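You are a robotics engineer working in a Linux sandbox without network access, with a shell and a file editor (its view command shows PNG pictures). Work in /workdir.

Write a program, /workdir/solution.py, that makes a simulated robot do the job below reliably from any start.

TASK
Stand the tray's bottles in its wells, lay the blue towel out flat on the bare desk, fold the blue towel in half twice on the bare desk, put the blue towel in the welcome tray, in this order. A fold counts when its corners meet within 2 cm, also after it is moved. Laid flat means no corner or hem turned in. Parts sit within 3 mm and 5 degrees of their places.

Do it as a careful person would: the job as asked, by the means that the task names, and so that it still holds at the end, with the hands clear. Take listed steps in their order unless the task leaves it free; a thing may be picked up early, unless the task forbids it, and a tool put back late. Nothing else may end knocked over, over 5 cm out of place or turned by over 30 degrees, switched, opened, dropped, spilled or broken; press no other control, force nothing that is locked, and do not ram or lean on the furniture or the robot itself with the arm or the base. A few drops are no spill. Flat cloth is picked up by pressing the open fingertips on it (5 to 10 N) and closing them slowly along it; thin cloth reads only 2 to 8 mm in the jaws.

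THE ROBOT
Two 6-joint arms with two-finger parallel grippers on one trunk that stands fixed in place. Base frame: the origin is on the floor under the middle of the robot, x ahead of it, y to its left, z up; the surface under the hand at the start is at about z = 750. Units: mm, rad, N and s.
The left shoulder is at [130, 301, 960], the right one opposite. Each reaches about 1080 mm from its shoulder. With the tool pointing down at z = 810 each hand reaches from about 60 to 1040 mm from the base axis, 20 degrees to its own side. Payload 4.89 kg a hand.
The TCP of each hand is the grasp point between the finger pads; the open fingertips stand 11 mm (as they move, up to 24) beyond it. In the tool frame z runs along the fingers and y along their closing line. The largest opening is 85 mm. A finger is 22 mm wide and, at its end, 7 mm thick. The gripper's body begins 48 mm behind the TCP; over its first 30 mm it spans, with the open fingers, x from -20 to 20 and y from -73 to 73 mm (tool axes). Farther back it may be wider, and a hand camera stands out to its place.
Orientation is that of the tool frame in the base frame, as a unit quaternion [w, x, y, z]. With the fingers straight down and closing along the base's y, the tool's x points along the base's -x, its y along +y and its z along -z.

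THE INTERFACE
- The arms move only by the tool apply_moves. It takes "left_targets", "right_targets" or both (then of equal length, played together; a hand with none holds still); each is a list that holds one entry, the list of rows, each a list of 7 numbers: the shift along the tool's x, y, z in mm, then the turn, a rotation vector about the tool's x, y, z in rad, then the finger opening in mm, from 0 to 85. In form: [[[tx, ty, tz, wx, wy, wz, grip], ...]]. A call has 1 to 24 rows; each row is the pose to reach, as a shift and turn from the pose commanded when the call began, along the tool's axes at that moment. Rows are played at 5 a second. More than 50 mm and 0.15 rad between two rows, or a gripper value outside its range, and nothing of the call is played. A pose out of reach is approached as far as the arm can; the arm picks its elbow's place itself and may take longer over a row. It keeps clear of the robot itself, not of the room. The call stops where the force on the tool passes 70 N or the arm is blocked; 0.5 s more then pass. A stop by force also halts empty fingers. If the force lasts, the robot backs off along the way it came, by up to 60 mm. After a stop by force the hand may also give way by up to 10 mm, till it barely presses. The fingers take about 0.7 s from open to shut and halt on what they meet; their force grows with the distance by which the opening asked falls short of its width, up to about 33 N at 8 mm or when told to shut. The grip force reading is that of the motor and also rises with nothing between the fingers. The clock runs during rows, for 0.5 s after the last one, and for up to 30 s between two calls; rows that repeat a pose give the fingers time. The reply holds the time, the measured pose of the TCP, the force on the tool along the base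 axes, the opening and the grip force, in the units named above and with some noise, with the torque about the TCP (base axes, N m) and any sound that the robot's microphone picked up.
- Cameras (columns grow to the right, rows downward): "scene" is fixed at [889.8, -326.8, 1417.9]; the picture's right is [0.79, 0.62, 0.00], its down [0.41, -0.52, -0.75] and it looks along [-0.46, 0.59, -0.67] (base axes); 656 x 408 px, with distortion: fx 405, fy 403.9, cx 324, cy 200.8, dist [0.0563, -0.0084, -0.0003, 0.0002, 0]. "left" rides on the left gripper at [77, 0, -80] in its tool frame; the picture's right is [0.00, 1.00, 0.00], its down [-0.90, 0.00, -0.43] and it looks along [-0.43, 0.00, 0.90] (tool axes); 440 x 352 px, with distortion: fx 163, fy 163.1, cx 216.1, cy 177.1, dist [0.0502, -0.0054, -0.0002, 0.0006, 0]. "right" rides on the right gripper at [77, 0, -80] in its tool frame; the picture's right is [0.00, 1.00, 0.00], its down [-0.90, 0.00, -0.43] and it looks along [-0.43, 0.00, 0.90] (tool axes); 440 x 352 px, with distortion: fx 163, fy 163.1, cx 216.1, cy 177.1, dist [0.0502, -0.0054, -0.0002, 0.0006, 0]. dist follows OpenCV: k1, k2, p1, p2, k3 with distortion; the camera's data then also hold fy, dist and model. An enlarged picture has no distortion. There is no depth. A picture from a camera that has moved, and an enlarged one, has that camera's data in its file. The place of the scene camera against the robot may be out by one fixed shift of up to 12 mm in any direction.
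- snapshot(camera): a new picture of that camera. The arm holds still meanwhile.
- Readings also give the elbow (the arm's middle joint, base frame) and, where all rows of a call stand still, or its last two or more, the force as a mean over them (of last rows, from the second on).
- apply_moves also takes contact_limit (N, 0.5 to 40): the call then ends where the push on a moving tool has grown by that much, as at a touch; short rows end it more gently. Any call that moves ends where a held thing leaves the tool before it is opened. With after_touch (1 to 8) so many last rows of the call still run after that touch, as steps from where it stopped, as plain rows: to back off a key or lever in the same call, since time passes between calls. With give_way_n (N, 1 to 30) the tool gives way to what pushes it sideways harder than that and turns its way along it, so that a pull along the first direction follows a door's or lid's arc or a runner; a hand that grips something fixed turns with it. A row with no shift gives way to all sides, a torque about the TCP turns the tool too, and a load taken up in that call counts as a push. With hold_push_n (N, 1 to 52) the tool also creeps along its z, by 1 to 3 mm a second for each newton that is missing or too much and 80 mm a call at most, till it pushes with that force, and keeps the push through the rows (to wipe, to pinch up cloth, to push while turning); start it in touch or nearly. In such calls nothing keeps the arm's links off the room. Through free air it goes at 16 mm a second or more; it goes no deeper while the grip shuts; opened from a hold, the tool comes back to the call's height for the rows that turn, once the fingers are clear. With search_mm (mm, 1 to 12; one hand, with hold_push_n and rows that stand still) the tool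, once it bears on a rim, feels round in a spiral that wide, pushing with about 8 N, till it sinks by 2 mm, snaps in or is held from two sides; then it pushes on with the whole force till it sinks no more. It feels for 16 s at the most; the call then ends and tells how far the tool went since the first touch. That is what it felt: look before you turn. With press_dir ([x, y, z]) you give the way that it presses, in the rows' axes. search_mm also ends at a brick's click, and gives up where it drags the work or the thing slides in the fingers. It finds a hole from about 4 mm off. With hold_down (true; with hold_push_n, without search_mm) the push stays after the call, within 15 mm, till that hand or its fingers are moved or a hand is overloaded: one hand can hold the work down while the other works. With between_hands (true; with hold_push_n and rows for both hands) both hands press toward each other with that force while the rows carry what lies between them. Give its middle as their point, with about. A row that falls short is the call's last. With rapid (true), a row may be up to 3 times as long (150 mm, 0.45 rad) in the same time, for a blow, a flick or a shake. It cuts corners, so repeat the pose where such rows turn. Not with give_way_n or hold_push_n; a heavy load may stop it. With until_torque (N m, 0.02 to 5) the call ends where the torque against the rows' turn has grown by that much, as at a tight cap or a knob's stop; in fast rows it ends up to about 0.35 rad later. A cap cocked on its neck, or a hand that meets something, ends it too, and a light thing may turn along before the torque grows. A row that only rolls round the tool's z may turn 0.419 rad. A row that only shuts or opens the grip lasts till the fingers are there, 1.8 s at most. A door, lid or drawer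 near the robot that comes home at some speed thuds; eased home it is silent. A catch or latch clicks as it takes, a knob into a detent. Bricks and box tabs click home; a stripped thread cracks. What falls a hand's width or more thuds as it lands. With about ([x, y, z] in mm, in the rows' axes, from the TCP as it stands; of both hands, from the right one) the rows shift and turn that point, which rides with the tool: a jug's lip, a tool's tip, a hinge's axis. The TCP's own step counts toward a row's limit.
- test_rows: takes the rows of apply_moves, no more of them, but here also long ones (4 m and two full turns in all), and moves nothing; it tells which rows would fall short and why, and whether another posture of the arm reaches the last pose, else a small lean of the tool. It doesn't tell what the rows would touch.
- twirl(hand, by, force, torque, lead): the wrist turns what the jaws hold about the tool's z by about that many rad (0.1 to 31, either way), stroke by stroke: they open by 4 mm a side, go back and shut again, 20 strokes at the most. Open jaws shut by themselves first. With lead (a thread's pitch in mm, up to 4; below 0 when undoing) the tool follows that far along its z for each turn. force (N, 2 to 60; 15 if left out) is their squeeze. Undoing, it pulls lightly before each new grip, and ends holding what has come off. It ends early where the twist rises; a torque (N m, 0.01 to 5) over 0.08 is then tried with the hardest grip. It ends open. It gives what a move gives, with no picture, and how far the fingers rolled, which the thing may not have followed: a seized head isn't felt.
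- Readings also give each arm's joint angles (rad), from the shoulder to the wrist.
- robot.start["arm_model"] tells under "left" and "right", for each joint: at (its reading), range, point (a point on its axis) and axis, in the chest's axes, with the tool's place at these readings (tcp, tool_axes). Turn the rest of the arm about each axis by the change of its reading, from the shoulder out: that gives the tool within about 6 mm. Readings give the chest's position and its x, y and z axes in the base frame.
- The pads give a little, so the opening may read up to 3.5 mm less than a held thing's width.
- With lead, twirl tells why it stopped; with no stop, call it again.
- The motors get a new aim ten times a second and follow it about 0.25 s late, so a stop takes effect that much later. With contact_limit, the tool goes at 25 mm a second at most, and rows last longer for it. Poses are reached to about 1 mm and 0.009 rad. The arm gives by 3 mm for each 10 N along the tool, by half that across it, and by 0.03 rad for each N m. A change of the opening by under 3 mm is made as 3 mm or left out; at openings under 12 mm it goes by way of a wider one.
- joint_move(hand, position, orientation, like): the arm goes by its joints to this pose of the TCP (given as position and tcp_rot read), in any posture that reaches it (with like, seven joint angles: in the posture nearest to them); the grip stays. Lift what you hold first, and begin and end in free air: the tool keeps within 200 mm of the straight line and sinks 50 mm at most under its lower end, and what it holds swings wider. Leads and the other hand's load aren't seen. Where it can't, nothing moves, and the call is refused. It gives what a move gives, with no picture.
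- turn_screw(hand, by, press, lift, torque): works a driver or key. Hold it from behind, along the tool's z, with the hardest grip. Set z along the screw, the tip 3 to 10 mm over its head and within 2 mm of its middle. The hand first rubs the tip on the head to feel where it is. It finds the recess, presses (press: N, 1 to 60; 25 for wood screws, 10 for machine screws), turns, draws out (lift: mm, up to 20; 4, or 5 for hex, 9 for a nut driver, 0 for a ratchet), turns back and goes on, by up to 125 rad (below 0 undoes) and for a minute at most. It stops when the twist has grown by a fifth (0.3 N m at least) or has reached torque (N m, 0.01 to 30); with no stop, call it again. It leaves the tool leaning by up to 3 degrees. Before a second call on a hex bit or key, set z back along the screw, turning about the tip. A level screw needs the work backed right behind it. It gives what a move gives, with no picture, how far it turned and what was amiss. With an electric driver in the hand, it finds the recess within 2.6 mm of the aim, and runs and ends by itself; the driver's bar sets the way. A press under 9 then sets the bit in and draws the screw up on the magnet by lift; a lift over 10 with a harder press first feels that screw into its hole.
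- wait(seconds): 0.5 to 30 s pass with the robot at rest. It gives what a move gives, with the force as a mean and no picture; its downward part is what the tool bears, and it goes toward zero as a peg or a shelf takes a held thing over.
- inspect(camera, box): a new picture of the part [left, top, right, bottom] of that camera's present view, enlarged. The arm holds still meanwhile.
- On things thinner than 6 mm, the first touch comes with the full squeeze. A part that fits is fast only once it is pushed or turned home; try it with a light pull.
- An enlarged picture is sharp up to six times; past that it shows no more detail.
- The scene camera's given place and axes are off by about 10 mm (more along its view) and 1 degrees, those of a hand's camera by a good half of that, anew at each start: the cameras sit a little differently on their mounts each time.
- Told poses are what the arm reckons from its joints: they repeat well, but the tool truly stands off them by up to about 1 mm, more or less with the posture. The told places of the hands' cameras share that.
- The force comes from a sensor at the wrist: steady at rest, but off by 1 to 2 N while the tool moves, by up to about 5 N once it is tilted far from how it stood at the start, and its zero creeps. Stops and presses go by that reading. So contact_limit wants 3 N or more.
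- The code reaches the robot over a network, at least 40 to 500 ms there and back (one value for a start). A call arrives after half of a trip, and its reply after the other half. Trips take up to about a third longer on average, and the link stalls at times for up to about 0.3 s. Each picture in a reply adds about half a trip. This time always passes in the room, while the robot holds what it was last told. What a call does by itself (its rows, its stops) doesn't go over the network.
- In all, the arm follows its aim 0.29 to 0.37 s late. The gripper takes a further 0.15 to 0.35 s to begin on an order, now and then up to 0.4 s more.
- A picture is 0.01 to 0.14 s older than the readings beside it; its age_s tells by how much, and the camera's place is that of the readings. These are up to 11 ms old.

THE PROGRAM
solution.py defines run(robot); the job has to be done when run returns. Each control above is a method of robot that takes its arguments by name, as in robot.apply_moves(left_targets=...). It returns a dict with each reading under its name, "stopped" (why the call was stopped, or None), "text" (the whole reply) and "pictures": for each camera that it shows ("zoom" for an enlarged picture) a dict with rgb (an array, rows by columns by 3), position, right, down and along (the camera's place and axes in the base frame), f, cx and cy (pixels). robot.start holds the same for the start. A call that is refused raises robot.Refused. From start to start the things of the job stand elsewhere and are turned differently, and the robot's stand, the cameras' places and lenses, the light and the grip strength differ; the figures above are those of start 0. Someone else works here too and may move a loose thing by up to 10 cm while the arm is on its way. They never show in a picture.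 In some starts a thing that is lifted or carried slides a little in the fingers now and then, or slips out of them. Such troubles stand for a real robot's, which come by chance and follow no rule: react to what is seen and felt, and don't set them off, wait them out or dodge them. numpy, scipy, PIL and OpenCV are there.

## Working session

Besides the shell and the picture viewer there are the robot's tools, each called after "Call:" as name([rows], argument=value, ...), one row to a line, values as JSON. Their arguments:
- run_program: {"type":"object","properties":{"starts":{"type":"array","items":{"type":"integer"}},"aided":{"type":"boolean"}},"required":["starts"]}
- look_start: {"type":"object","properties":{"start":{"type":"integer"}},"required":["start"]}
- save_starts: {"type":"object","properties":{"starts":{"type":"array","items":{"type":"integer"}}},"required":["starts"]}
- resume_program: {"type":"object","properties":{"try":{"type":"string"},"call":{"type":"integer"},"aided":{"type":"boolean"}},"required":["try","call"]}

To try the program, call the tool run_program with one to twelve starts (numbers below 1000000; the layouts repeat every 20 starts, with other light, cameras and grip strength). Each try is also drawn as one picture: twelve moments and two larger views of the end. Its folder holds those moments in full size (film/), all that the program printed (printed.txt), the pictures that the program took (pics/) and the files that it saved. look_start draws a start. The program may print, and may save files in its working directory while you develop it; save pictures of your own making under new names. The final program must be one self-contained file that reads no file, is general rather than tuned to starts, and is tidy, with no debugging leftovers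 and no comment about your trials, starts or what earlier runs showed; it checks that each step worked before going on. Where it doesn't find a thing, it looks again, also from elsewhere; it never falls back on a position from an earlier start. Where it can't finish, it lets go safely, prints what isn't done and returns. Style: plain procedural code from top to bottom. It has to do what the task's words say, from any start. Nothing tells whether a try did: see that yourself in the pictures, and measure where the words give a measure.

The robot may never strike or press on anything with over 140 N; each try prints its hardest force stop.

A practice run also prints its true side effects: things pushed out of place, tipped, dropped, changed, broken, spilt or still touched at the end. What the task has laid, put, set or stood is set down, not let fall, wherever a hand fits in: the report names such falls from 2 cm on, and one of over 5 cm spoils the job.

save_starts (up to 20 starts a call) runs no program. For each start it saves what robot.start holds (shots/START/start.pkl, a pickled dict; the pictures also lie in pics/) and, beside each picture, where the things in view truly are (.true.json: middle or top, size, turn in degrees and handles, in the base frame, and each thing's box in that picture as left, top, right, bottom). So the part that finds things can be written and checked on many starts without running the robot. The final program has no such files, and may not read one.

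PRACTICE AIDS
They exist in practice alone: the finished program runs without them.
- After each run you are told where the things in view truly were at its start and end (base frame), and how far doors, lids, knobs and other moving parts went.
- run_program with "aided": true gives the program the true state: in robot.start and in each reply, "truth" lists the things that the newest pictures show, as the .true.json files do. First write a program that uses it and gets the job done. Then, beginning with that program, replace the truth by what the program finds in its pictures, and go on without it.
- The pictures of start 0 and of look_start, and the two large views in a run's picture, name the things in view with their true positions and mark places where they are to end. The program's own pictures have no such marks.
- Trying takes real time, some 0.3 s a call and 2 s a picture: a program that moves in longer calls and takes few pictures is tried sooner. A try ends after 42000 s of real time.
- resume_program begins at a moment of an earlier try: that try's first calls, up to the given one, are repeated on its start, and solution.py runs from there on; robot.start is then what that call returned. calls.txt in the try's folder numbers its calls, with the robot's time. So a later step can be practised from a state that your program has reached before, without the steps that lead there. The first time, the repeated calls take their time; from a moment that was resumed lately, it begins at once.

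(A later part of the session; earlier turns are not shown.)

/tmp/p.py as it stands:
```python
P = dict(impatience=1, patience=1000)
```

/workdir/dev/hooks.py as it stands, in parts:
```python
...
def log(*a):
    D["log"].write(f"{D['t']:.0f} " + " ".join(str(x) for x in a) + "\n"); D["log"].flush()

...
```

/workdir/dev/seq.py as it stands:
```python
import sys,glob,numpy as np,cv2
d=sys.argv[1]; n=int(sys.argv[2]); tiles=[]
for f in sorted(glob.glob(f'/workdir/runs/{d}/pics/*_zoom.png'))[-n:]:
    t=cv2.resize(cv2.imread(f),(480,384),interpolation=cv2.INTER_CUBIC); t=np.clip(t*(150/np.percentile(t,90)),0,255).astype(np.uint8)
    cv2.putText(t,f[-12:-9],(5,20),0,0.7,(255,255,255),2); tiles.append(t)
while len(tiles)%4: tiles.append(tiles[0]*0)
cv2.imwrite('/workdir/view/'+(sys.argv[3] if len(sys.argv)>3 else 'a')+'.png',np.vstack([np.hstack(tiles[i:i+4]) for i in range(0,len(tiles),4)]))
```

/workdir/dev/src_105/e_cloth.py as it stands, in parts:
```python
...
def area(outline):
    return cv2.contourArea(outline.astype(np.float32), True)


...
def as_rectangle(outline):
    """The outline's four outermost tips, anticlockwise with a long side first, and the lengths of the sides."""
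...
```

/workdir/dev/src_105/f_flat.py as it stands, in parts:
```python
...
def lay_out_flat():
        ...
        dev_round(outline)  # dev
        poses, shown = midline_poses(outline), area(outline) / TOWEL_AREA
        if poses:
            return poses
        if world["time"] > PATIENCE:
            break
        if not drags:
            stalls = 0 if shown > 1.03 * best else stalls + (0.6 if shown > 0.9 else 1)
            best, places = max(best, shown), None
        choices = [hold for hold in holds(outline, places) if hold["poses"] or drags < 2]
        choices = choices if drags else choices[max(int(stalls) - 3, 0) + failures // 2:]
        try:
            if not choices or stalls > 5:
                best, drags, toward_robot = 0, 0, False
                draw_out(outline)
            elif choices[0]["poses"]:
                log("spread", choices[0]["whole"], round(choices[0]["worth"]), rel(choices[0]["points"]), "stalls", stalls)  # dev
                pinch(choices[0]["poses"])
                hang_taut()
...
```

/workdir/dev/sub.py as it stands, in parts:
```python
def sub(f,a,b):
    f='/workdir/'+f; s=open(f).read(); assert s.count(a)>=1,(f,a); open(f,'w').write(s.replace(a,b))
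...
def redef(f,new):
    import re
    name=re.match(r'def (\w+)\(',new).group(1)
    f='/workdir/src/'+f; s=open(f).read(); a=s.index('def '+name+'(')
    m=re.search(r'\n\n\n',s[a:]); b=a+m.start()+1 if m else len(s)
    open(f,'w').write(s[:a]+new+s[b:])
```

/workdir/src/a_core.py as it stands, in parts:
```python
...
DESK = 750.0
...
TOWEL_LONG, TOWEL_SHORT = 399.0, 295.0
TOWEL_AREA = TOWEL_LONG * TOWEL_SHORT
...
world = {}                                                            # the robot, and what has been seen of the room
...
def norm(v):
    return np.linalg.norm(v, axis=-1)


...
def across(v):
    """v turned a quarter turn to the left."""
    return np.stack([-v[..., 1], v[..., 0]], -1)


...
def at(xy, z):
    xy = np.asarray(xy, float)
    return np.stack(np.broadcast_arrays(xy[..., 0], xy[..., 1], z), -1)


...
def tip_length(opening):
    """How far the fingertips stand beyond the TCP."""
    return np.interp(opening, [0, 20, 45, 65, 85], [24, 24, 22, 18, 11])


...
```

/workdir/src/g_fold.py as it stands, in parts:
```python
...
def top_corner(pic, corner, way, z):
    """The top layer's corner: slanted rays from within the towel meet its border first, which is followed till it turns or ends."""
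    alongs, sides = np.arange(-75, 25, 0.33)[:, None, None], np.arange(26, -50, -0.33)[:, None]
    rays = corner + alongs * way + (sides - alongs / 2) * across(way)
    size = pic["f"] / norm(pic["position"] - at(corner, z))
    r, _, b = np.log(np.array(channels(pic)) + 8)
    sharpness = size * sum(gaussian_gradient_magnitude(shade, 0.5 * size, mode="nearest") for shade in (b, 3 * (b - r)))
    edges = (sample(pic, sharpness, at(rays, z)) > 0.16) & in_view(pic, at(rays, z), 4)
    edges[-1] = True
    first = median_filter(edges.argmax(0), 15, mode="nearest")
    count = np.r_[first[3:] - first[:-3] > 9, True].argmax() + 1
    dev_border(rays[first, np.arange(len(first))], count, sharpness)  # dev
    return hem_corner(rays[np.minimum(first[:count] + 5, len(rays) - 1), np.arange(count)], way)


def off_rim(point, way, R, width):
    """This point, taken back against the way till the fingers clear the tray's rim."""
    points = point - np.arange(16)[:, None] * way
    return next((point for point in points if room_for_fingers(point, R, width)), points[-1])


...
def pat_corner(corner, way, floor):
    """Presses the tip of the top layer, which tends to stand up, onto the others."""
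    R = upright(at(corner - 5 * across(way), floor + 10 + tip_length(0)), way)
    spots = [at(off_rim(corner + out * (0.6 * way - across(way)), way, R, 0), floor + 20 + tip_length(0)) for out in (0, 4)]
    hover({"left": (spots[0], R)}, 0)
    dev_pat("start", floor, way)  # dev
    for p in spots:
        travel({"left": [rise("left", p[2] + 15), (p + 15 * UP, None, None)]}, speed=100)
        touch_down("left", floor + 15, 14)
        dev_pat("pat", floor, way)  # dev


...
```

```bash
cd /workdir && for v in 097 101 104 105; do echo "== $v"; grep -n -A9 "^def lies_flat" dev/src_$v/e_cloth.py | grep -v "# dev"; done; for d in runs/106_*; do echo $d $(grep -c " spread " $d/log.txt) $(grep "flat?" $d/log.txt | awk '{print $(NF-1)}' | uniq | tr '\n' ' '); done; cat src/a_core.py | sed -n 1,60p
```

```text
== 097
117:def lies_flat(outline):
118-    """Whether the towel shows its full size and has no corner missing."""
119-    corners, sides = as_rectangle(outline)
120-    beyond = max(-cv2.pointPolygonTest(corners.astype(np.float32), tuple(point), True) for point in outline)
122-    return np.abs(sides - [TOWEL_LONG, TOWEL_SHORT] * 2).max() < 15 and beyond < 20 and area(outline) > 0.96 * TOWEL_AREA
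123-
124-
125-# ---------------------------------------------------------------- handling the towel
126-
== 101
117:def lies_flat(outline):
118-    """Whether the towel shows its full size and has no corner missing."""
119-    corners, sides = as_rectangle(outline)
120-    beyond = max(-cv2.pointPolygonTest(corners.astype(np.float32), tuple(point), True) for point in outline)
122-    return np.abs(sides - [TOWEL_LONG, TOWEL_SHORT] * 2).max() < 15 and beyond < 20 and area(outline) > 0.96 * TOWEL_AREA
123-
124-
125-# ---------------------------------------------------------------- handling the towel
126-
== 104
117:def lies_flat(outline):
118-    """Whether the towel shows its full size, with no corner missing and no pleat that notches a hem."""
119-    corners, sides = as_rectangle(outline)
120-    beyond = max(-cv2.pointPolygonTest(corners.astype(np.float32), tuple(point), True) for point in outline)
121-    before, after = np.roll(outline, 20, 0), np.roll(outline, -20, 0)
122-    notch = (((outline - before) * across(after - before)).sum(1) / norm(after - before)).max()
124-    full_size = np.abs(sides - [TOWEL_LONG, TOWEL_SHORT] * 2).max() < 15 and area(outline) > 0.96 * TOWEL_AREA
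125-    return full_size and beyond < 20 and notch < 5.5
126-
== 105
117:def lies_flat(outline):
118-    """Whether the towel shows its full size, with no corner missing and no pleat that notches a hem."""
119-    corners, sides = as_rectangle(outline)
120-    beyond = max(-cv2.pointPolygonTest(corners.astype(np.float32), tuple(point), True) for point in outline)
121-    before, after = np.roll(outline, 20, 0), np.roll(outline, -20, 0)
122-    notch = (((outline - before) * across(after - before)).sum(1) / norm(after - before)).max()
124-    full_size = np.abs(sides - [TOWEL_LONG, TOWEL_SHORT] * 2).max() < 15 and area(outline) > 0.96 * TOWEL_AREA
125-    return full_size and beyond < 20 and notch < 5.5
126-
runs/106_start640 2 15.1 11.6 1.6 1.7
runs/106_start642 2 16.7 3.2 2.0
runs/106_start643 2 19.6 19.5 1.9
runs/106_start644 2 11.6 12.8 1.5
runs/106_start645 2 13.6 14.1 1.7 1.6
runs/106_start647 3 12.4 25.0 25.4 22.8 22.1 1.0 1.1
runs/106_start649 14 10.7 20.6 9.5 9.3 10.7 9.7 10.2 5.5 9.7 8.5 9.5 9.9 4.7 9.8 10.0 12.3 12.4 12.0 12.3
runs/106_start650 2 13.1 3.5 1.5 1.6
runs/106_start652 2 16.1 13.7 1.4 1.6
runs/106_start655 2 8.7 5.4 1.7
runs/106_start657 8 6.8 33.3 17.6 24.3 25.6 25.9 23.1 20.3 19.9 5.1 5.4 3.5 12.2 9.2 8.1 18.7 1.4 1.3
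runs/106_start658 8 10.1 2.8 1.5 4.5 2.8 6.6 5.8 8.0 9.7 1.0
"""Stands the bottles in the tray's wells, lays the towel flat, folds it twice and puts it in the tray.

Lengths are in mm and angles in rad, in the base frame. All seeing is done with the hand cameras.
"""
from itertools import combinations, product

import cv2
import numpy as np
from scipy.ndimage import gaussian_filter1d, gaussian_gradient_magnitude, map_coordinates, maximum_filter1d, median_filter
from scipy.optimize import least_squares
from scipy.spatial.transform import Rotation

# The robot
HANDS = ("left", "right")
SIDE = {"left": 1, "right": -1}
ARM_BASE = {"left": np.array([60.0, 420.0]), "right": np.array([60.0, -420.0])}
PARKING = {"left": np.array([470.0, 620.0, 1080.0]), "right": np.array([400.0, -600.0, 1060.0])}
SHOULDER_Z, UPPER_ARM, FOREARM, ARM_RADIUS = 960.0, 425.0, 392.0, 56.0
CAMERA = np.array([77.0, 0.0, -80.0])
HAND_BALLS = np.array([[0, 0, -60, 26], [0, 42, -40, 22], [0, -42, -40, 22], [0, 0, -105, 42], [0, 0, -160, 44],
                       [0, 0, -230, 62], [*CAMERA, 28]], float)  # x, y, z in the tool frame, and radius

# The things
DESK = 750.0
DESK_DEPTH = 450.0
BOX_DEPTH, BOX_FROM_WALL, BOX_TOP = 292.0, (715.0, 1055.0), 905.0  # the room that is kept free for the white box
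CLEAR = 945.0  # a height at which a hand passes over everything on the desk
TRAY_FLOOR, TRAY_RIM = 756.0, 778.0
WELL_MOUTH = 776.5
TRAY_HALF = np.array([165.0, 105.0])
TRAY_COLOUR = np.array([1.32, 1.0, 0.69])
WELLS_FROM_MIDDLE, WELL_PITCH, WELL_RADIUS = 132.0, 63.5, 16.0
COMPARTMENT_FROM_MIDDLE, COMPARTMENT_HALF = 33.0, np.array([124.0, 97.0])
BOTTLE_HEIGHT, BOTTLE_WIDTH, CAP_LEVEL = 84.0, 30.0, 831.0
BOTTLE_GRIP = 43.0  # the height of the TCP over the foot of a held bottle
TOWEL_LONG, TOWEL_SHORT = 399.0, 295.0
TOWEL_AREA = TOWEL_LONG * TOWEL_SHORT
PINCH_WIDTH = 36.0
FOLD_LEAN = 0.87  # how far the hand leans to get a finger under a fold
CREEP = 2.0  # how far off its middle the towel is pinched, as the upper half of a fold comes out longer
SPRING_BACK = 7.0  # how much of a pull on one layer is lost when the jaws let go
PATIENCE = 4000.0  # s; after that the towel is not spread anew

UP = np.array([0.0, 0.0, 1.0])

hand = {h: {"fix": np.zeros(6), "gains": np.ones(3)} for h in HANDS}  # the latest readings, and the camera's corrections
world = {}                                                            # the robot, and what has been seen of the room


class Trouble(Exception):
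    """A step did not work."""


class Moved(Trouble):
    """A thing is no longer where it was seen."""


# ---------------------------------------------------------------- geometry

def unit(v):
```

```bash
cd /workdir && for d in $(grep -l 'P\["acts"\]\|P\["ends"\]' runs/*/solution.py); do d=${d%/solution.py}; echo "## $d $(grep '^P = ' $d/solution.py)"; grep "survey\|flat?\|pull\|act \|ask" $d/log.txt | cut -c1-170; done | head -150
```

```text
## runs/078_start138 P = dict(pkl='076_start138/126_l.pkl', step=2, ends=(2,3), ins=(15,2), pulls=(4,4,4,4))
287 survey 113 open 0.96 top 784 [[22,425,753],[22,36,754],[316,33,753],[311,396,783]]
293 flat? [390. 296. 377. 298.] 11 0.964
321 pull 4 True l[90,418,1089]o=4.1 r[87,42,1090]o=4.1 [-0.5, -2.7, -0.8] [0.8, 3.4, -0.9]
325 pull 4 True l[90,423,1089]o=4.1 r[87,45,1090]o=4.1 [-1.0, -3.2, -1.1] [0.1, 4.5, -0.5]
329 pull 4 True l[90,426,1089]o=4.1 r[87,47,1090]o=4.1 [-0.4, -3.8, -0.3] [0.3, 4.8, -0.8]
332 pull 4 True l[90,429,1090]o=4.1 r[87,49,1090]o=4.1 [-1.7, -4.3, -0.8] [0.4, 4.8, -0.7]
358 survey 114 open 0.95 top 800 [[313,434,753],[308,36,753],[13,41,753],[77,392,800]]
358 flat? [401. 261. 381. 295.] 15 0.969
## runs/082_start138 P = dict(pkl='076_start138/126_l.pkl', step=2, ends=(2,3), ins=(15,2), deep=20, n=12, most=25)
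287 survey 113 open 0.96 top 784 [[22,425,753],[22,36,754],[316,33,753],[311,396,783]]
293 flat? [390. 296. 377. 298.] 11 0.964
328 pull l[90,416,1090]o=3.7 r[87,41,1089]o=3.1 [-1.0, -3.1, -0.2] [0.3, 3.9, -1.1]
330 pull l[90,422,1089]o=3.7 r[87,42,1089]o=3.1 [-0.8, -6.7, 0.2] [0.3, 7.0, -1.0]
332 pull l[90,428,1090]o=3.7 r[87,43,1090]o=3.1 [-1.4, -9.1, -0.7] [0.3, 10.4, -1.0]
335 pull l[90,434,1089]o=3.7 r[86,44,1090]o=3.1 [-0.9, -12.5, 0.0] [0.1, 13.7, -0.8]
336 pull l[90,440,1089]o=3.7 r[86,45,1090]o=3.1 [-0.4, -18.4, -0.7] [0.3, 18.4, -0.4]
339 pull l[90,446,1089]o=3.7 r[86,47,1090]o=3.1 [-1.1, -23.2, -1.2] [0.3, 23.9, -0.1]
341 pull l[90,450,1088]o=3.7 r[86,48,1090]o=3.1 [-1.9, -27.8, -0.8] [0.5, 28.8, -0.1]
370 survey 114 open 0.97 top 787 [[315,430,753],[313,33,753],[19,52,759],[46,414,787]]
370 flat? [400. 282. 377. 297.] 7 0.968
## runs/083_start138 P = dict(pkl='076_start138/126_l.pkl', step=2, acts=[(280,358,14,45,'spread')])
298 act l[301,359,774]o=45.6 r[7,-806,1061]o=84.7 [-3.2, 0.9, 13.2]
305 survey 112 open 0.96 top 776 [[47,431,753],[23,35,754],[319,37,753],[332,399,776]]
305 flat? [374. 293. 397. 298.] 6 0.956
## runs/084_start138 P = dict(pkl='076_start138/126_l.pkl', step=2, acts=[(278,370,35,45,'spread')])
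297 act l[300,371,748]o=67.7 r[7,-806,1061]o=84.7 [-3.1, 1.6, 10.3]
## runs/085_start138 P = dict(pkl='076_start138/126_l.pkl', step=2, acts=[(285,366,30,45,'spread')])
297 act l[307,368,756]o=61.9 r[7,-806,1061]o=84.7 [-3.8, 0.7, 13.0]
## runs/086_start138 P = dict(pkl='076_start138/126_l.pkl', step=2, acts=[(283,366,1.57,40,'pinch')])
290 flat? [397. 234. 377. 277.] 12 0.857
310 survey 112 open 0.96 top 773 [[45,433,753],[24,36,754],[321,42,753],[320,399,759]]
310 flat? [370. 272. 397. 298.] 10 0.949
## runs/087_start138 P = dict(pkl='076_start138/126_l.pkl', step=2, acts=[(287,366,0,40,'pinch')])
288 flat? [397. 234. 377. 277.] 12 0.857
307 survey 110 open 0.95 top 775 [[41,434,753],[33,37,754],[330,55,753],[327,398,753]]
307 flat? [397. 298. 345. 285.] 16 0.938
## runs/088_start138 P = dict(pkl='076_start138/126_l.pkl', step=2, acts=[(290,368,0,0,40),(290,380,0,0,40)])
292 act l[290,369,782]o=0.0 r[7,-806,1061]o=84.7 [-3.1, -0.6, 9.3]
297 survey 113 open 0.97 top 778 [[25,427,753],[22,36,754],[317,33,753],[315,396,778]]
297 flat? [376. 297. 392. 296.] 11 0.964
303 act l[290,380,782]o=0.0 r[7,-806,1061]o=84.7 [-3.4, 0.5, 8.4]
308 survey 113 open 0.97 top 769 [[26,428,753],[22,36,754],[317,33,753],[318,399,769]]
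308 flat? [375. 295. 392. 296.] 11 0.962
## runs/089_start138 P = dict(pkl='076_start138/126_l.pkl', step=2, acts=[(283,366,1.57,40,10),(46,405,1.57,36,50)])
295 ask 15 l[282,367,778]o=16.3 r[7,-806,1061]o=84.7 7.3
297 ask 12 l[282,367,778]o=14.3 r[7,-806,1061]o=84.7 12.0 [-0.1, 0.8, 6.7]
308 survey 113 open 0.97 top 775 [[34,429,753],[22,36,754],[319,38,753],[319,406,758]]
308 flat? [373. 285. 394. 298.] 11 0.961
319 ask 15 l[48,405,777]o=15.0 r[7,-806,1061]o=84.7 1.0
321 ask 12 l[48,405,778]o=12.9 r[7,-806,1061]o=84.7 3.4 [0.2, 0.1, 7.0]
323 ask 9 l[48,405,778]o=10.9 r[7,-806,1061]o=84.7 6.7 [0.7, 0.4, 7.8]
325 ask 6 l[47,405,778]o=7.5 r[7,-806,1061]o=84.7 6.8 [-1.5, 2.4, 7.1]
327 ask 3 l[47,405,778]o=5.4 r[7,-806,1061]o=84.7 10.7 [-1.8, 2.6, 7.1]
329 ask 0 l[47,406,778]o=3.1 r[7,-806,1061]o=84.7 36.1 [-1.1, 2.7, 9.1]
341 survey 114 open 0.98 top 775 [[28,428,757],[21,40,754],[319,38,753],[314,408,761]]
341 flat? [376. 289. 391. 298.] 9 0.967
## runs/090_start138 P = dict(pkl='076_start138/126_l.pkl', step=2, acts=[(287,366,0,40,10)])
295 ask 15 l[286,367,778]o=15.6 r[7,-806,1061]o=84.7 3.8
297 ask 12 l[286,367,779]o=12.9 r[7,-806,1061]o=84.7 3.8 [-0.5, 2.0, 6.1]
298 ask 9 l[286,368,779]o=10.5 r[7,-806,1061]o=84.7 6.5 [-1.9, 1.7, 7.0]
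300 ask 6 l[286,367,779]o=8.8 r[7,-806,1061]o=84.7 11.1 [-2.2, 1.8, 6.9]
313 survey 112 open 0.96 top 768 [[35,429,753],[25,35,754],[322,42,753],[316,380,753]]
313 flat? [355. 289. 395. 298.] 15 0.952
```

```bash
cd /workdir && python3 dev/notch.py | head -24; sed -n 60,258p src/a_core.py
```

```text
108
10.3 13.8 076_start130 170 772 772 0.98  [8, -9] [16, -22] z [3, 3, 9, 15]
8.8 9.4 103_start537 330 776 776 0.99  [2, -7] [-16, 51] z [3, 3, 3, 11]
5.1 8.6 106_start657 230 767 757 0.97  [-6, 8] [-7, -6] z [3, 3, 12, 13]
3.5 8.4 099_start430 108 761 755 0.98  [-1, -7] [-2, -6] z [3, 4, 8, 8]
3.1 8.1 103_start538 107 760 753 0.98  [0, -13] [-3, -10] z [3, 5, 7, 8]
2.8 8.7 099_start425 128 760 753 0.99  [2, -8] [-1, 14] z [3, 3, 8, 9]
2.5 8.8 100_start443 127 760 753 0.98  [-1, -5] [0, -6] z [3, 5, 10, 11]
2.5 7.9 103_start522 174 760 753 0.99  [0, -7] [-3, -5] z [3, 3, 7, 8]
2.5 7.8 099_start422 146 760 754 0.98  [0, -8] [-3, -6] z [3, 3, 7, 8]
2.5 4.9 094_start207 265 771 771 1.0  [0, -6] [-3, -11] z [4, 5, 9, 14]
2.4 10.4 071_start125 129 759 754 0.99  [-2, -7] [-3, -9] z [3, 4, 6, 8]
2.4 10.2 099_start438 127 762 758 0.96  [-2, -11] [-4, -12] z [3, 6, 7, 14]
2.4 7.0 103_start558 107 763 758 0.98  [-1, -13] [-5, -10] z [3, 5, 5, 13]
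2.4 6.4 076_start132 142 759 753 0.98  [-2, -5] [-6, -10] z [3, 5, 6, 8]
2.3 10.5 091_start178 159 759 755 0.98  [2, -6] [2, -4] z [3, 3, 9, 11]
2.3 10.1 071_start127 318 773 759 0.98  [-5, 20] [5, -6] z [4, 4, 6, 14]
2.3 7.2 071_start121 140 759 753 0.99  [-3, -6] [-4, -12] z [3, 4, 7, 9]
2.2 10.1 099_start421 388 760 755 0.98  [-4, -11] [-3, -9] z [3, 5, 6, 10]
2.2 6.3 098_start411 123 762 753 1.0  [1, -4] [-1, -3] z [3, 3, 9, 9]
2.1 9.1 099_start429 286 759 754 0.99  [0, -3] [-2, -5] z [3, 3, 8, 9]
2.1 8.4 091_start141 112 760 757 0.98  [-4, -11] [-4, -11] z [4, 6, 7, 14]
2.1 8.1 094_start212 127 760 754 0.99  [9, -7] [6, 17] z [3, 4, 8, 8]
--- high
def unit(v):
    return np.asarray(v, float) / np.linalg.norm(v)


def norm(v):
    return np.linalg.norm(v, axis=-1)


def heading(v):
    return np.arctan2(v[1], v[0])


def toward(angle):
    return np.array([np.cos(angle), np.sin(angle)])


def across(v):
    """v turned a quarter turn to the left."""
    return np.stack([-v[..., 1], v[..., 0]], -1)


def wrap(angle, period=2 * np.pi):
    return (angle + period / 2) % period - period / 2


def at(xy, z):
    xy = np.asarray(xy, float)
    return np.stack(np.broadcast_arrays(xy[..., 0], xy[..., 1], z), -1)


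def turned(rotation_vector):
    return Rotation.from_rotvec(rotation_vector).as_matrix()


def down(yaw=0.0, lean=0.0, lean_to=np.pi):
    """The tool pointing down, its jaws closing along y turned by yaw, its tip leaning toward the heading lean_to."""
    return turned(at(-lean * across(toward(lean_to)), 0)) @ turned(yaw * UP) @ np.diag([-1.0, 1.0, -1.0])


def turn_between(first, last):
    """The rotation vector, in the tool's axes, between two orientations, by the way round that the wrist's stop leaves open."""
    turn = Rotation.from_matrix(first.T @ last).as_rotvec()
    yaws = [heading(-R[:2, 0] - across(R[:2, 1])) for R in (first, last)]
    return turn - 2 * np.pi * unit(turn) if abs(yaws[1] - yaws[0]) > 3 and turn[2] * (yaws[1] - yaws[0]) > 0 else turn


def tip_length(opening):
    """How far the fingertips stand beyond the TCP."""
    return np.interp(opening, [0, 20, 45, 65, 85], [24, 24, 22, 18, 11])


def arm_points(h, p, R):
    """Points along the forearm and the wrist at this pose; None unless the arm gets there with its joints off their stops."""
    base = at(ARM_BASE[h], SHOULDER_Z)
    wrist = p - 242 * R[:, 2] - base
    if norm(wrist[:2]) < 180:
        return None
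    plane = toward(heading(wrist) + SIDE[h] * np.arcsin(133 / norm(wrist[:2])))
    link = unit(np.cross(R[:, 2], at(across(plane), 0)))
    joint = wrist - 100 * link
    end = at(plane * (joint[:2] @ plane), joint[2])
    if not 150 < norm(end) < 806 or abs(np.arctan2(link @ R[:, 1], -link @ R[:, 0])) > 2.85:
        return None
    pitch = np.arctan2(end[2], end[:2] @ plane) + np.arccos((UPPER_ARM ** 2 + end @ end - FOREARM ** 2) / (2 * UPPER_ARM * norm(end)))
    elbow = UPPER_ARM * at(np.cos(pitch) * plane, np.sin(pitch))
    return base + np.r_[np.linspace(elbow, end, 12), [(end + joint) / 2, joint]]


def reaches(h, p, R):
    return arm_points(h, p, R) is not None


def tray_axes():
    return np.c_[world["tray"]["axis"], across(world["tray"]["axis"])]


def compartment():
    return world["tray"]["middle"] + COMPARTMENT_FROM_MIDDLE * world["tray"]["axis"]


def hand_balls(p, R):
    return p + HAND_BALLS[:, :3] @ R.T


def fits(h, p, R, bottles=()):
    """Whether the arm gets to this pose, and keeps off the desk, the wall, the white box, the tray and the bottles."""
    arm = arm_points(h, p, R)
    if arm is None:
        return False
    c, radius = np.r_[hand_balls(p, R), arm], np.r_[HAND_BALLS[:, 3], np.full(len(arm), ARM_RADIUS)] + 4
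    tray = world["tray"]
    local = (c[:, :2] - tray["middle"]) @ tray_axes()
    from_wall = world["wall"] - c[:, 1]
    beside_box = np.maximum(BOX_FROM_WALL[0] - from_wall, from_wall - BOX_FROM_WALL[1])
    gaps = [c[:, 2] - DESK, from_wall,
            norm(np.maximum(np.c_[np.abs(local) - TRAY_HALF, c[:, 2] - TRAY_RIM], 0)),
            norm(np.maximum(np.c_[world["front"] + BOX_DEPTH - c[:, 0], beside_box, c[:, 2] - BOX_TOP], 0))]
    for bottle in (*tray["wells"], *bottles):
        gaps.append(norm(np.maximum(np.c_[norm(c[:, :2] - bottle) - 14, c[:, 2] - TRAY_FLOOR - BOTTLE_HEIGHT], 0)))
    return bool(np.all(np.array(gaps) > radius))


# ---------------------------------------------------------------- moving

def read(reply):
    for h in HANDS:
        if h + "_position" in reply:
            w, x, y, z = reply[h + "_tcp_rot"]
            hand[h].update(p=np.array(reply[h + "_position"], float), R=Rotation.from_quat([x, y, z, w]).as_matrix(),
                           opening=reply[h + "_opening"])
    world["time"] = reply.get("t", world.get("time"))
    dev_read(reply)  # dev
    return reply


def arrived(goals):
    """Whether the hands are at these points; one that lags is given a moment more."""
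    if any(norm(hand[h]["p"] - goal) > 4 for h, goal in goals.items()):
        log("lag", [round(norm(hand[h]["p"] - goal)) for h, goal in goals.items()])  # dev
        read(world["robot"].wait(seconds=0.6))
    return all(norm(hand[h]["p"] - goal) < 10 for h, goal in goals.items())


def play(paths, **options):
    """Plays (position, orientation, grip) rows for one hand or both; tells why they were stopped, or None."""
    for first in range(0, len(next(iter(paths.values()))), 24):
        targets = {}
        for h, path in paths.items():
            p0, R0 = hand[h]["p"], hand[h]["R"]
            rows = [[*R0.T @ (p - p0), *Rotation.from_matrix(R0.T @ R).as_rotvec(), grip] for p, R, grip in path[first:first + 24]]
            targets[h + "_targets"] = [np.array(rows).tolist()]
            hand[h]["grip"] = rows[-1][6]
        try:
            stopped = read(world["robot"].apply_moves(**targets, **options))["stopped"]
        except world["robot"].Refused as refusal:
            raise Trouble(f"a move was refused: {refusal}")
        if stopped:
            return stopped
        if not options and not arrived({h: path[:first + 24][-1][0] for h, path in paths.items()}):
            log("SHORT", hands(), D["last"]["text"][:500].replace("\n", " | "))  # dev
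            return "a hand fell short"
    return None


def route(legs, speed=240.0, rest=0, **options):
    """Moves through (position, orientation, grip) waypoints, where None keeps what was before; tells why it stopped."""
    paths = {h: [(hand[h]["p"], hand[h]["R"], hand[h]["grip"])] for h in legs}
    for waypoints in zip(*legs.values()):
        steps = {}
        for h, (p, R, grip) in zip(legs, waypoints):
            p0, R0, grip0 = paths[h][-1]
            steps[h] = (np.zeros(3) if p is None else p - p0,
                        np.zeros(3) if R is None else turn_between(R0, R),
                        grip0 if grip is None else grip)
        count = int(np.ceil(max(max(5 * norm(shift) / speed, norm(turn) / 0.135, 1) for shift, turn, _ in steps.values())))
        for h, (shift, turn, grip) in steps.items():
            p0, R0, _ = paths[h][-1]
            paths[h] += [(p0 + shift * i / count, R0 @ turned(turn * i / count), grip) for i in range(1, count + 1)]
    return play({h: path[1:] + path[-1:] * rest for h, path in paths.items()}, **options)


def travel(legs, **options):
    """A route that has to run to its end."""
    stopped = route(legs, **options)
    if stopped:
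        raise Trouble(stopped)


def move(h, p=None, R=None, grip=None, **options):
    travel({h: [(p, R, grip)]}, **options)


def touch_down(h, lowest, force=4):
    """Lowers the hand till it touches; False if it gets to the height lowest without a touch."""
    return route({h: [(at(hand[h]["p"], lowest), None, None)]}, speed=25, contact_limit=force) is not None


def above(h, p, R, z):
    """The point over this pose at the height z or higher, drawn in as far as the arm's reach asks."""
    p = at(p, max(z, p[2]))
    for _ in range(12):
        if not reaches(h, p, R) and norm(p[:2] - ARM_BASE[h]) > 600:
            p = p - at(10 * unit(p[:2] - ARM_BASE[h]), 0)
    return p


def rise(h, z):
    """The waypoint straight over the hand."""
    return above(h, hand[h]["p"], hand[h]["R"], z), None, None


def park(h):
    if norm(hand[h]["p"] - PARKING[h]) > 20:
        travel({h: [rise(h, CLEAR), (PARKING[h], down(), 85)]})


def make_way(h):
    """Takes the other hand, which is empty, out of this one's way."""
    park("left" if h == "right" else "right")
```

```bash
cd /workdir && cat dev/folds.py dev/sub.py; sed -n 183,192p runs/106_start649/calls.txt | cut -c1-150;  sed -n 296,304p runs/106_start649/calls.txt | cut -c1-150
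```

```text
def cview(tag, corner, way, z, yaw):
    look_at("left", at(corner - 15 * way - [15, 0], z), 190, 55, yaw, -0.28)
    log("CV", tag, D["n"] - 1, *np.round(corner, 1), *np.round(way, 4), z)

def dev_strip(outline):
    fold_report("FOLD1", outline, toward(np.pi / 2))
    if P.get("f1"):
        first, last = far_corners(outline)
        way = unit(last - first)
        cview("f1r", first, -way, DESK + 8, 2.2)
        cview("f1l", last, way, DESK + 8, -2.0)

def dev_stack(base, top, way, floor):
    A = np.c_[way, across(way)]
    out = ""
    if truth("blue towel"):
        c = np.array(truth("blue towel")[0]["own_corners"]); c = c[np.argsort(c[:, 2])]
        out = f"true {((c[:, :2] - base) @ A).round().astype(int).tolist()} z {(c[:, 2] - floor).round().astype(int).tolist()} XY {norm(c[:, None, :2] - c[:, :2]).max():.0f} 3D {norm(c[:, None] - c).max():.0f}"
    log("STACK", ((top - base) @ A).round().astype(int).tolist(), out)

def dev_begin(robot):
    globals()["PATIENCE"] = P.get("patience", PATIENCE)
    D["impatience"] = P.get("impatience", 0)
    if not P.get("pkl"):
        return 0
    p = np.array(robot.start["left_position"]); q = np.array(robot.start["right_position"])
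    def d(f):
        hd = pickle.load(open(f, "rb"))[2]
        return norm(hd["left"]["p"] - p) + norm(hd["right"]["p"] - q)
    pic, tr, hd, w = pickle.load(open(min(["/workdir/runs/" + f for f in P["pkl"].split()], key=d), "rb"))
    world.update(w)
    for h in HANDS:
        hand[h]["grip"] = 85 if hand[h]["opening"] > 20 else 0
        hand[h]["fix"] = hd[h]["fix"]
        hand[h]["gains"] = hd[h].get("gains", np.ones(3))
    return P["step"]

def dev_pat(tag, floor, way):
    if not truth("blue towel"):
        return
    if tag != "start":
        route({"left": [rise("left", floor + 70)]}, rest=2)
        picture("left", [60, 100, 380, 351])
    c = np.array(truth("blue towel")[0]["own_corners"]); c = c[np.argsort(c[:, 2])]; c = c - c[0]
    log("PAT", floor, tag, np.c_[c[:, :2] @ np.c_[way, across(way)], c[:, 2]][1:].round(1).tolist())
def sub(f,a,b):
    f='/workdir/'+f; s=open(f).read(); assert s.count(a)>=1,(f,a); open(f,'w').write(s.replace(a,b))
def swap(f,start,end,new):
    f='/workdir/'+f; s=open(f).read(); a=s.index(start); b=s.index(end,a+1) if end else len(s); open(f,'w').write(s[:a]+new+s[b:])
def redef(f,new):
    import re
    name=re.match(r'def (\w+)\(',new).group(1)
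    f='/workdir/src/'+f; s=open(f).read(); a=s.index('def '+name+'(')
    m=re.search(r'\n\n\n',s[a:]); b=a+m.start()+1 if m else len(s)
    open(f,'w').write(s[:a]+new+s[b:])
183 470.8 s apply_moves
184 473.3 s apply_moves
185 475.0 s apply_moves
186 480.9 s apply_moves
187 484.8 s apply_moves
188 485.1 s inspect
189 491.5 s apply_moves
190 492.8 s apply_moves
191 493.2 s inspect
192 494.9 s apply_moves
296 795.7 s apply_moves
297 797.4 s apply_moves
298 803.2 s apply_moves
299 807.1 s apply_moves
300 807.4 s inspect
301 813.8 s apply_moves
302 815.2 s wait
303 816.6 s apply_moves
304 817.0 s inspect
```

```bash
cd /workdir && cp -r src dev/src_106 && python3 - <<'EOF'
import sys; sys.path.insert(0,'dev')
from sub import *
redef('e_cloth.py','''def lies_flat(outline):
    """Whether the towel shows its full size with no corner missing; a small pleat passes only if spreading has not undone it."""
    corners, sides = as_rectangle(outline)
    beyond = max(-cv2.pointPolygonTest(corners.astype(np.float32), tuple(point), True) for point in outline)
    lasting_pleat = world["spreads_with_pleat"] > 4
    log("flat?", sides.round(), round(beyond), pleated(outline), round(area(outline) / TOWEL_LONG / TOWEL_SHORT, 3))  # dev
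    full_size = np.all(np.abs(sides - [TOWEL_LONG, TOWEL_SHORT] * 2) < [27 if lasting_pleat else 15, 15] * 2)
    return full_size and area(outline) > 0.96 * TOWEL_AREA and beyond < 20 and (lasting_pleat or not pleated(outline))
''')
sub('src/e_cloth.py','def lies_flat(outline):','''def pleated(outline):
    """Whether a pleat notches a hem."""
    before, after = np.roll(outline, 20, 0), np.roll(outline, -20, 0)
    return (((outline - before) * across(after - before)).sum(1) / norm(after - before)).max() > 5.5


def lies_flat(outline):''')
sub('src/a_core.py','''world = {}                                                            # the robot''','''world = {"spreads_with_pleat": 0}                                     # the robot''')
sub('src/f_flat.py','''            best, places = max(best, shown), None
''','''            best, places = max(best, shown), None
            world["spreads_with_pleat"] += int(shown > 0.93 and pleated(outline))
''')
sub('src/g_fold.py','''    first = median_filter(edges.argmax(0), 15, mode="nearest")
''','''    first = grey_closing(median_filter(edges.argmax(0), 15, mode="nearest"), 25, mode="nearest")
''')
sub('src/a_core.py','''from scipy.ndimage import gaussian_filter1d, gaussian_gradient_magnitude, map_coordinates,''','''from scipy.ndimage import gaussian_filter1d, gaussian_gradient_magnitude, grey_closing, map_coordinates,''')
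sub('src/g_fold.py','''    spots = [at(off_rim(corner + out * (0.6 * way - across(way)), way, R, 0), floor + 20 + tip_length(0)) for out in (0, 4)]
''','''    spots = [corner] if floor == DESK else [corner, corner + 2.4 * way - 4 * across(way)]
    spots = [at(off_rim(spot, way, R, 0), floor + 20 + tip_length(0)) for spot in spots]
''')
sub('dev/folds.py','''    world.update(w)
''','''    world.update(w)
    world["spreads_with_pleat"] = P.get("pleats", 0)
''')
EOF
dev/b.sh "pkl='106_start649/300_l.pkl', step=2, pleats=5, impatience=1, patience=2000"; echo ok
```

```text
built
ok
```

Call:
resume_program(try="106_start649", call=300, aided=true)

```text
start 649: the program ran to its end; ended at 1072 s after 115 calls; force stops 0; side effects: none; picture: runs/107_start649/film.png
truly, at the start (base frame, mm): welcome tray middle [634.0, 104.0, 764.0], turned -85.0 degrees; mouthwash bottle middle [605.0, 207.0, 798.0], turned -85.0 degrees; mouthwash bottle middle [656.0, 140.0, 798.0], turned -85.0 degrees; mouthwash bottle middle [623.0, 64.0, 798.0], turned -85.0 degrees; blue towel middle [661.0, 470.0, 770.0], its own corners [[664.0, 518.0, 753.0], [737.0, 417.0, 754.0], [690.0, 352.0, 753.0], [551.0, 549.0, 754.0]], 31% lying open; bare desk top [715.0, 294.0, 750.0], turned -90.0 degrees; welcome tray top [631.0, 137.0, 756.0], turned -85.0 degrees
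truly, at the end (base frame, mm): welcome tray middle [634.0, 104.0, 764.0], turned -85.0 degrees; mouthwash bottle middle [583.0, -33.0, 798.0], turned -78.0 degrees; mouthwash bottle middle [647.0, -27.0, 798.0], turned -78.0 degrees; mouthwash bottle middle [709.0, -21.0, 798.0], turned -93.0 degrees; blue towel middle [631.0, 153.0, 769.0], its own corners [[684.0, 264.0, 760.0], [687.0, 252.0, 771.0], [694.0, 246.0, 774.0], [651.0, 247.0, 759.0]], 26% lying open; bare desk top [715.0, 294.0, 750.0], turned -90.0 degrees; welcome tray top [631.0, 137.0, 756.0], turned -85.0 degrees; white box middle [913.0, 50.0, 825.0], turned -93.0 degrees
Done.
```

```bash
cd /workdir && grep "FOLD\|STACK\|SETBACK\|===\|TRAY\|flat?" runs/107_start649/log.txt | cut -c1-220; python3 dev/seq.py 107_start649 24 a
```

```text
807 === lay_out_flat 0
809 flat? [401. 291. 377. 290.] 8 True 0.967
809 === first_fold 2
812 flat? [402. 291. 375. 291.] 8 True 0.967
819 flat? [402. 291. 375. 291.] 8 True 0.967
851 === second_fold 20
862 FOLD1 call 24 len 399 widths [149, 152, 143] sides [396, 140, 400, 146] area 0.498 top-bottom [1, -4] [20, -56] z [3, 4, 4, 9]
867 STACK [4, -1] true [[-19, 57], [1, 1], [-393, 2], [-392, -2]] z [3, 4, 4, 9] XY 394 3D 394
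893 === even_out_on_desk 35
896 FOLD2 call 37 len 204 widths [144, 149, 154] sides [199, 149, 197, 144] area 0.254 along [6, -12, -4, 10] across [-42, 17, 15, 11] XY 62 3D 63 z [3, 8, 22, 37]
908 FOLD2 call 42 len 204 widths [149, 150, 154] sides [199, 151, 196, 144] area 0.257 along [6, -12, -3, 9] across [-42, 17, 15, 11] XY 62 3D 62 z [3, 8, 21, 34]
911 FOLD2 call 44 len 205 widths [149, 150, 154] sides [200, 151, 195, 145] area 0.257 along [6, -12, -3, 10] across [-42, 17, 15, 11] XY 62 3D 62 z [3, 8, 21, 34]
916 STACK [-27, 8] true [[-18, 58], [0, -2], [-9, 1], [-21, 5]] z [3, 8, 21, 34] XY 62 3D 62
946 FOLD2 call 58 len 198 widths [152, 151, 155] sides [196, 150, 183, 146] area 0.250 along [-10, 11, 1, -2] across [17, -44, 13, 14] XY 65 3D 65 z [3, 3, 15, 20]
951 STACK [-4, 3] true [[0, 0], [-21, 61], [-11, 4], [-8, 3]] z [3, 3, 15, 20] XY 65 3D 65
961 === stand_bottles 66
970 === put_in_tray 69
978 FOLD2 call 72 len 198 widths [152, 151, 155] sides [197, 149, 185, 146] area 0.250 along [-10, 11, 1, -2] across [17, -45, 13, 15] XY 66 3D 66 z [3, 3, 13, 17]
1005 === stand_bottles 84
1014 === even_out_in_tray 87
1023 TRAY call 90 len 207 widths [156, 150, 153] sides [201, 144, 199, 142] area 0.261 along [-8, -12, 4, 17] across [-26, 8, 7, 11] XY 45 3D 52 z [9, 10, 25, 34]
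1028 STACK [-30, -2] true [[-4, 35], [0, 0], [-16, 2], [-29, -3]] z [3, 4, 19, 28] XY 45 3D 52
1043 TRAY call 100 len 203 widths [152, 148, 155] sides [191, 150, 189, 140] area 0.252 along [-11, 1, 2, 9] across [8, -25, 7, 10] XY 36 3D 40 z [9, 9, 21, 27]
1049 STACK [-15, -2] true [[4, 0], [-8, 33], [-9, 1], [-17, -2]] z [3, 3, 15, 21] XY 36 3D 40
1070 TRAY call 114 len 203 widths [154, 151, 155] sides [194, 152, 190, 140] area 0.254 along [1, -11, 2, 9] across [-28, 7, 8, 14] XY 43 3D 46 z [9, 10, 21, 24]
```

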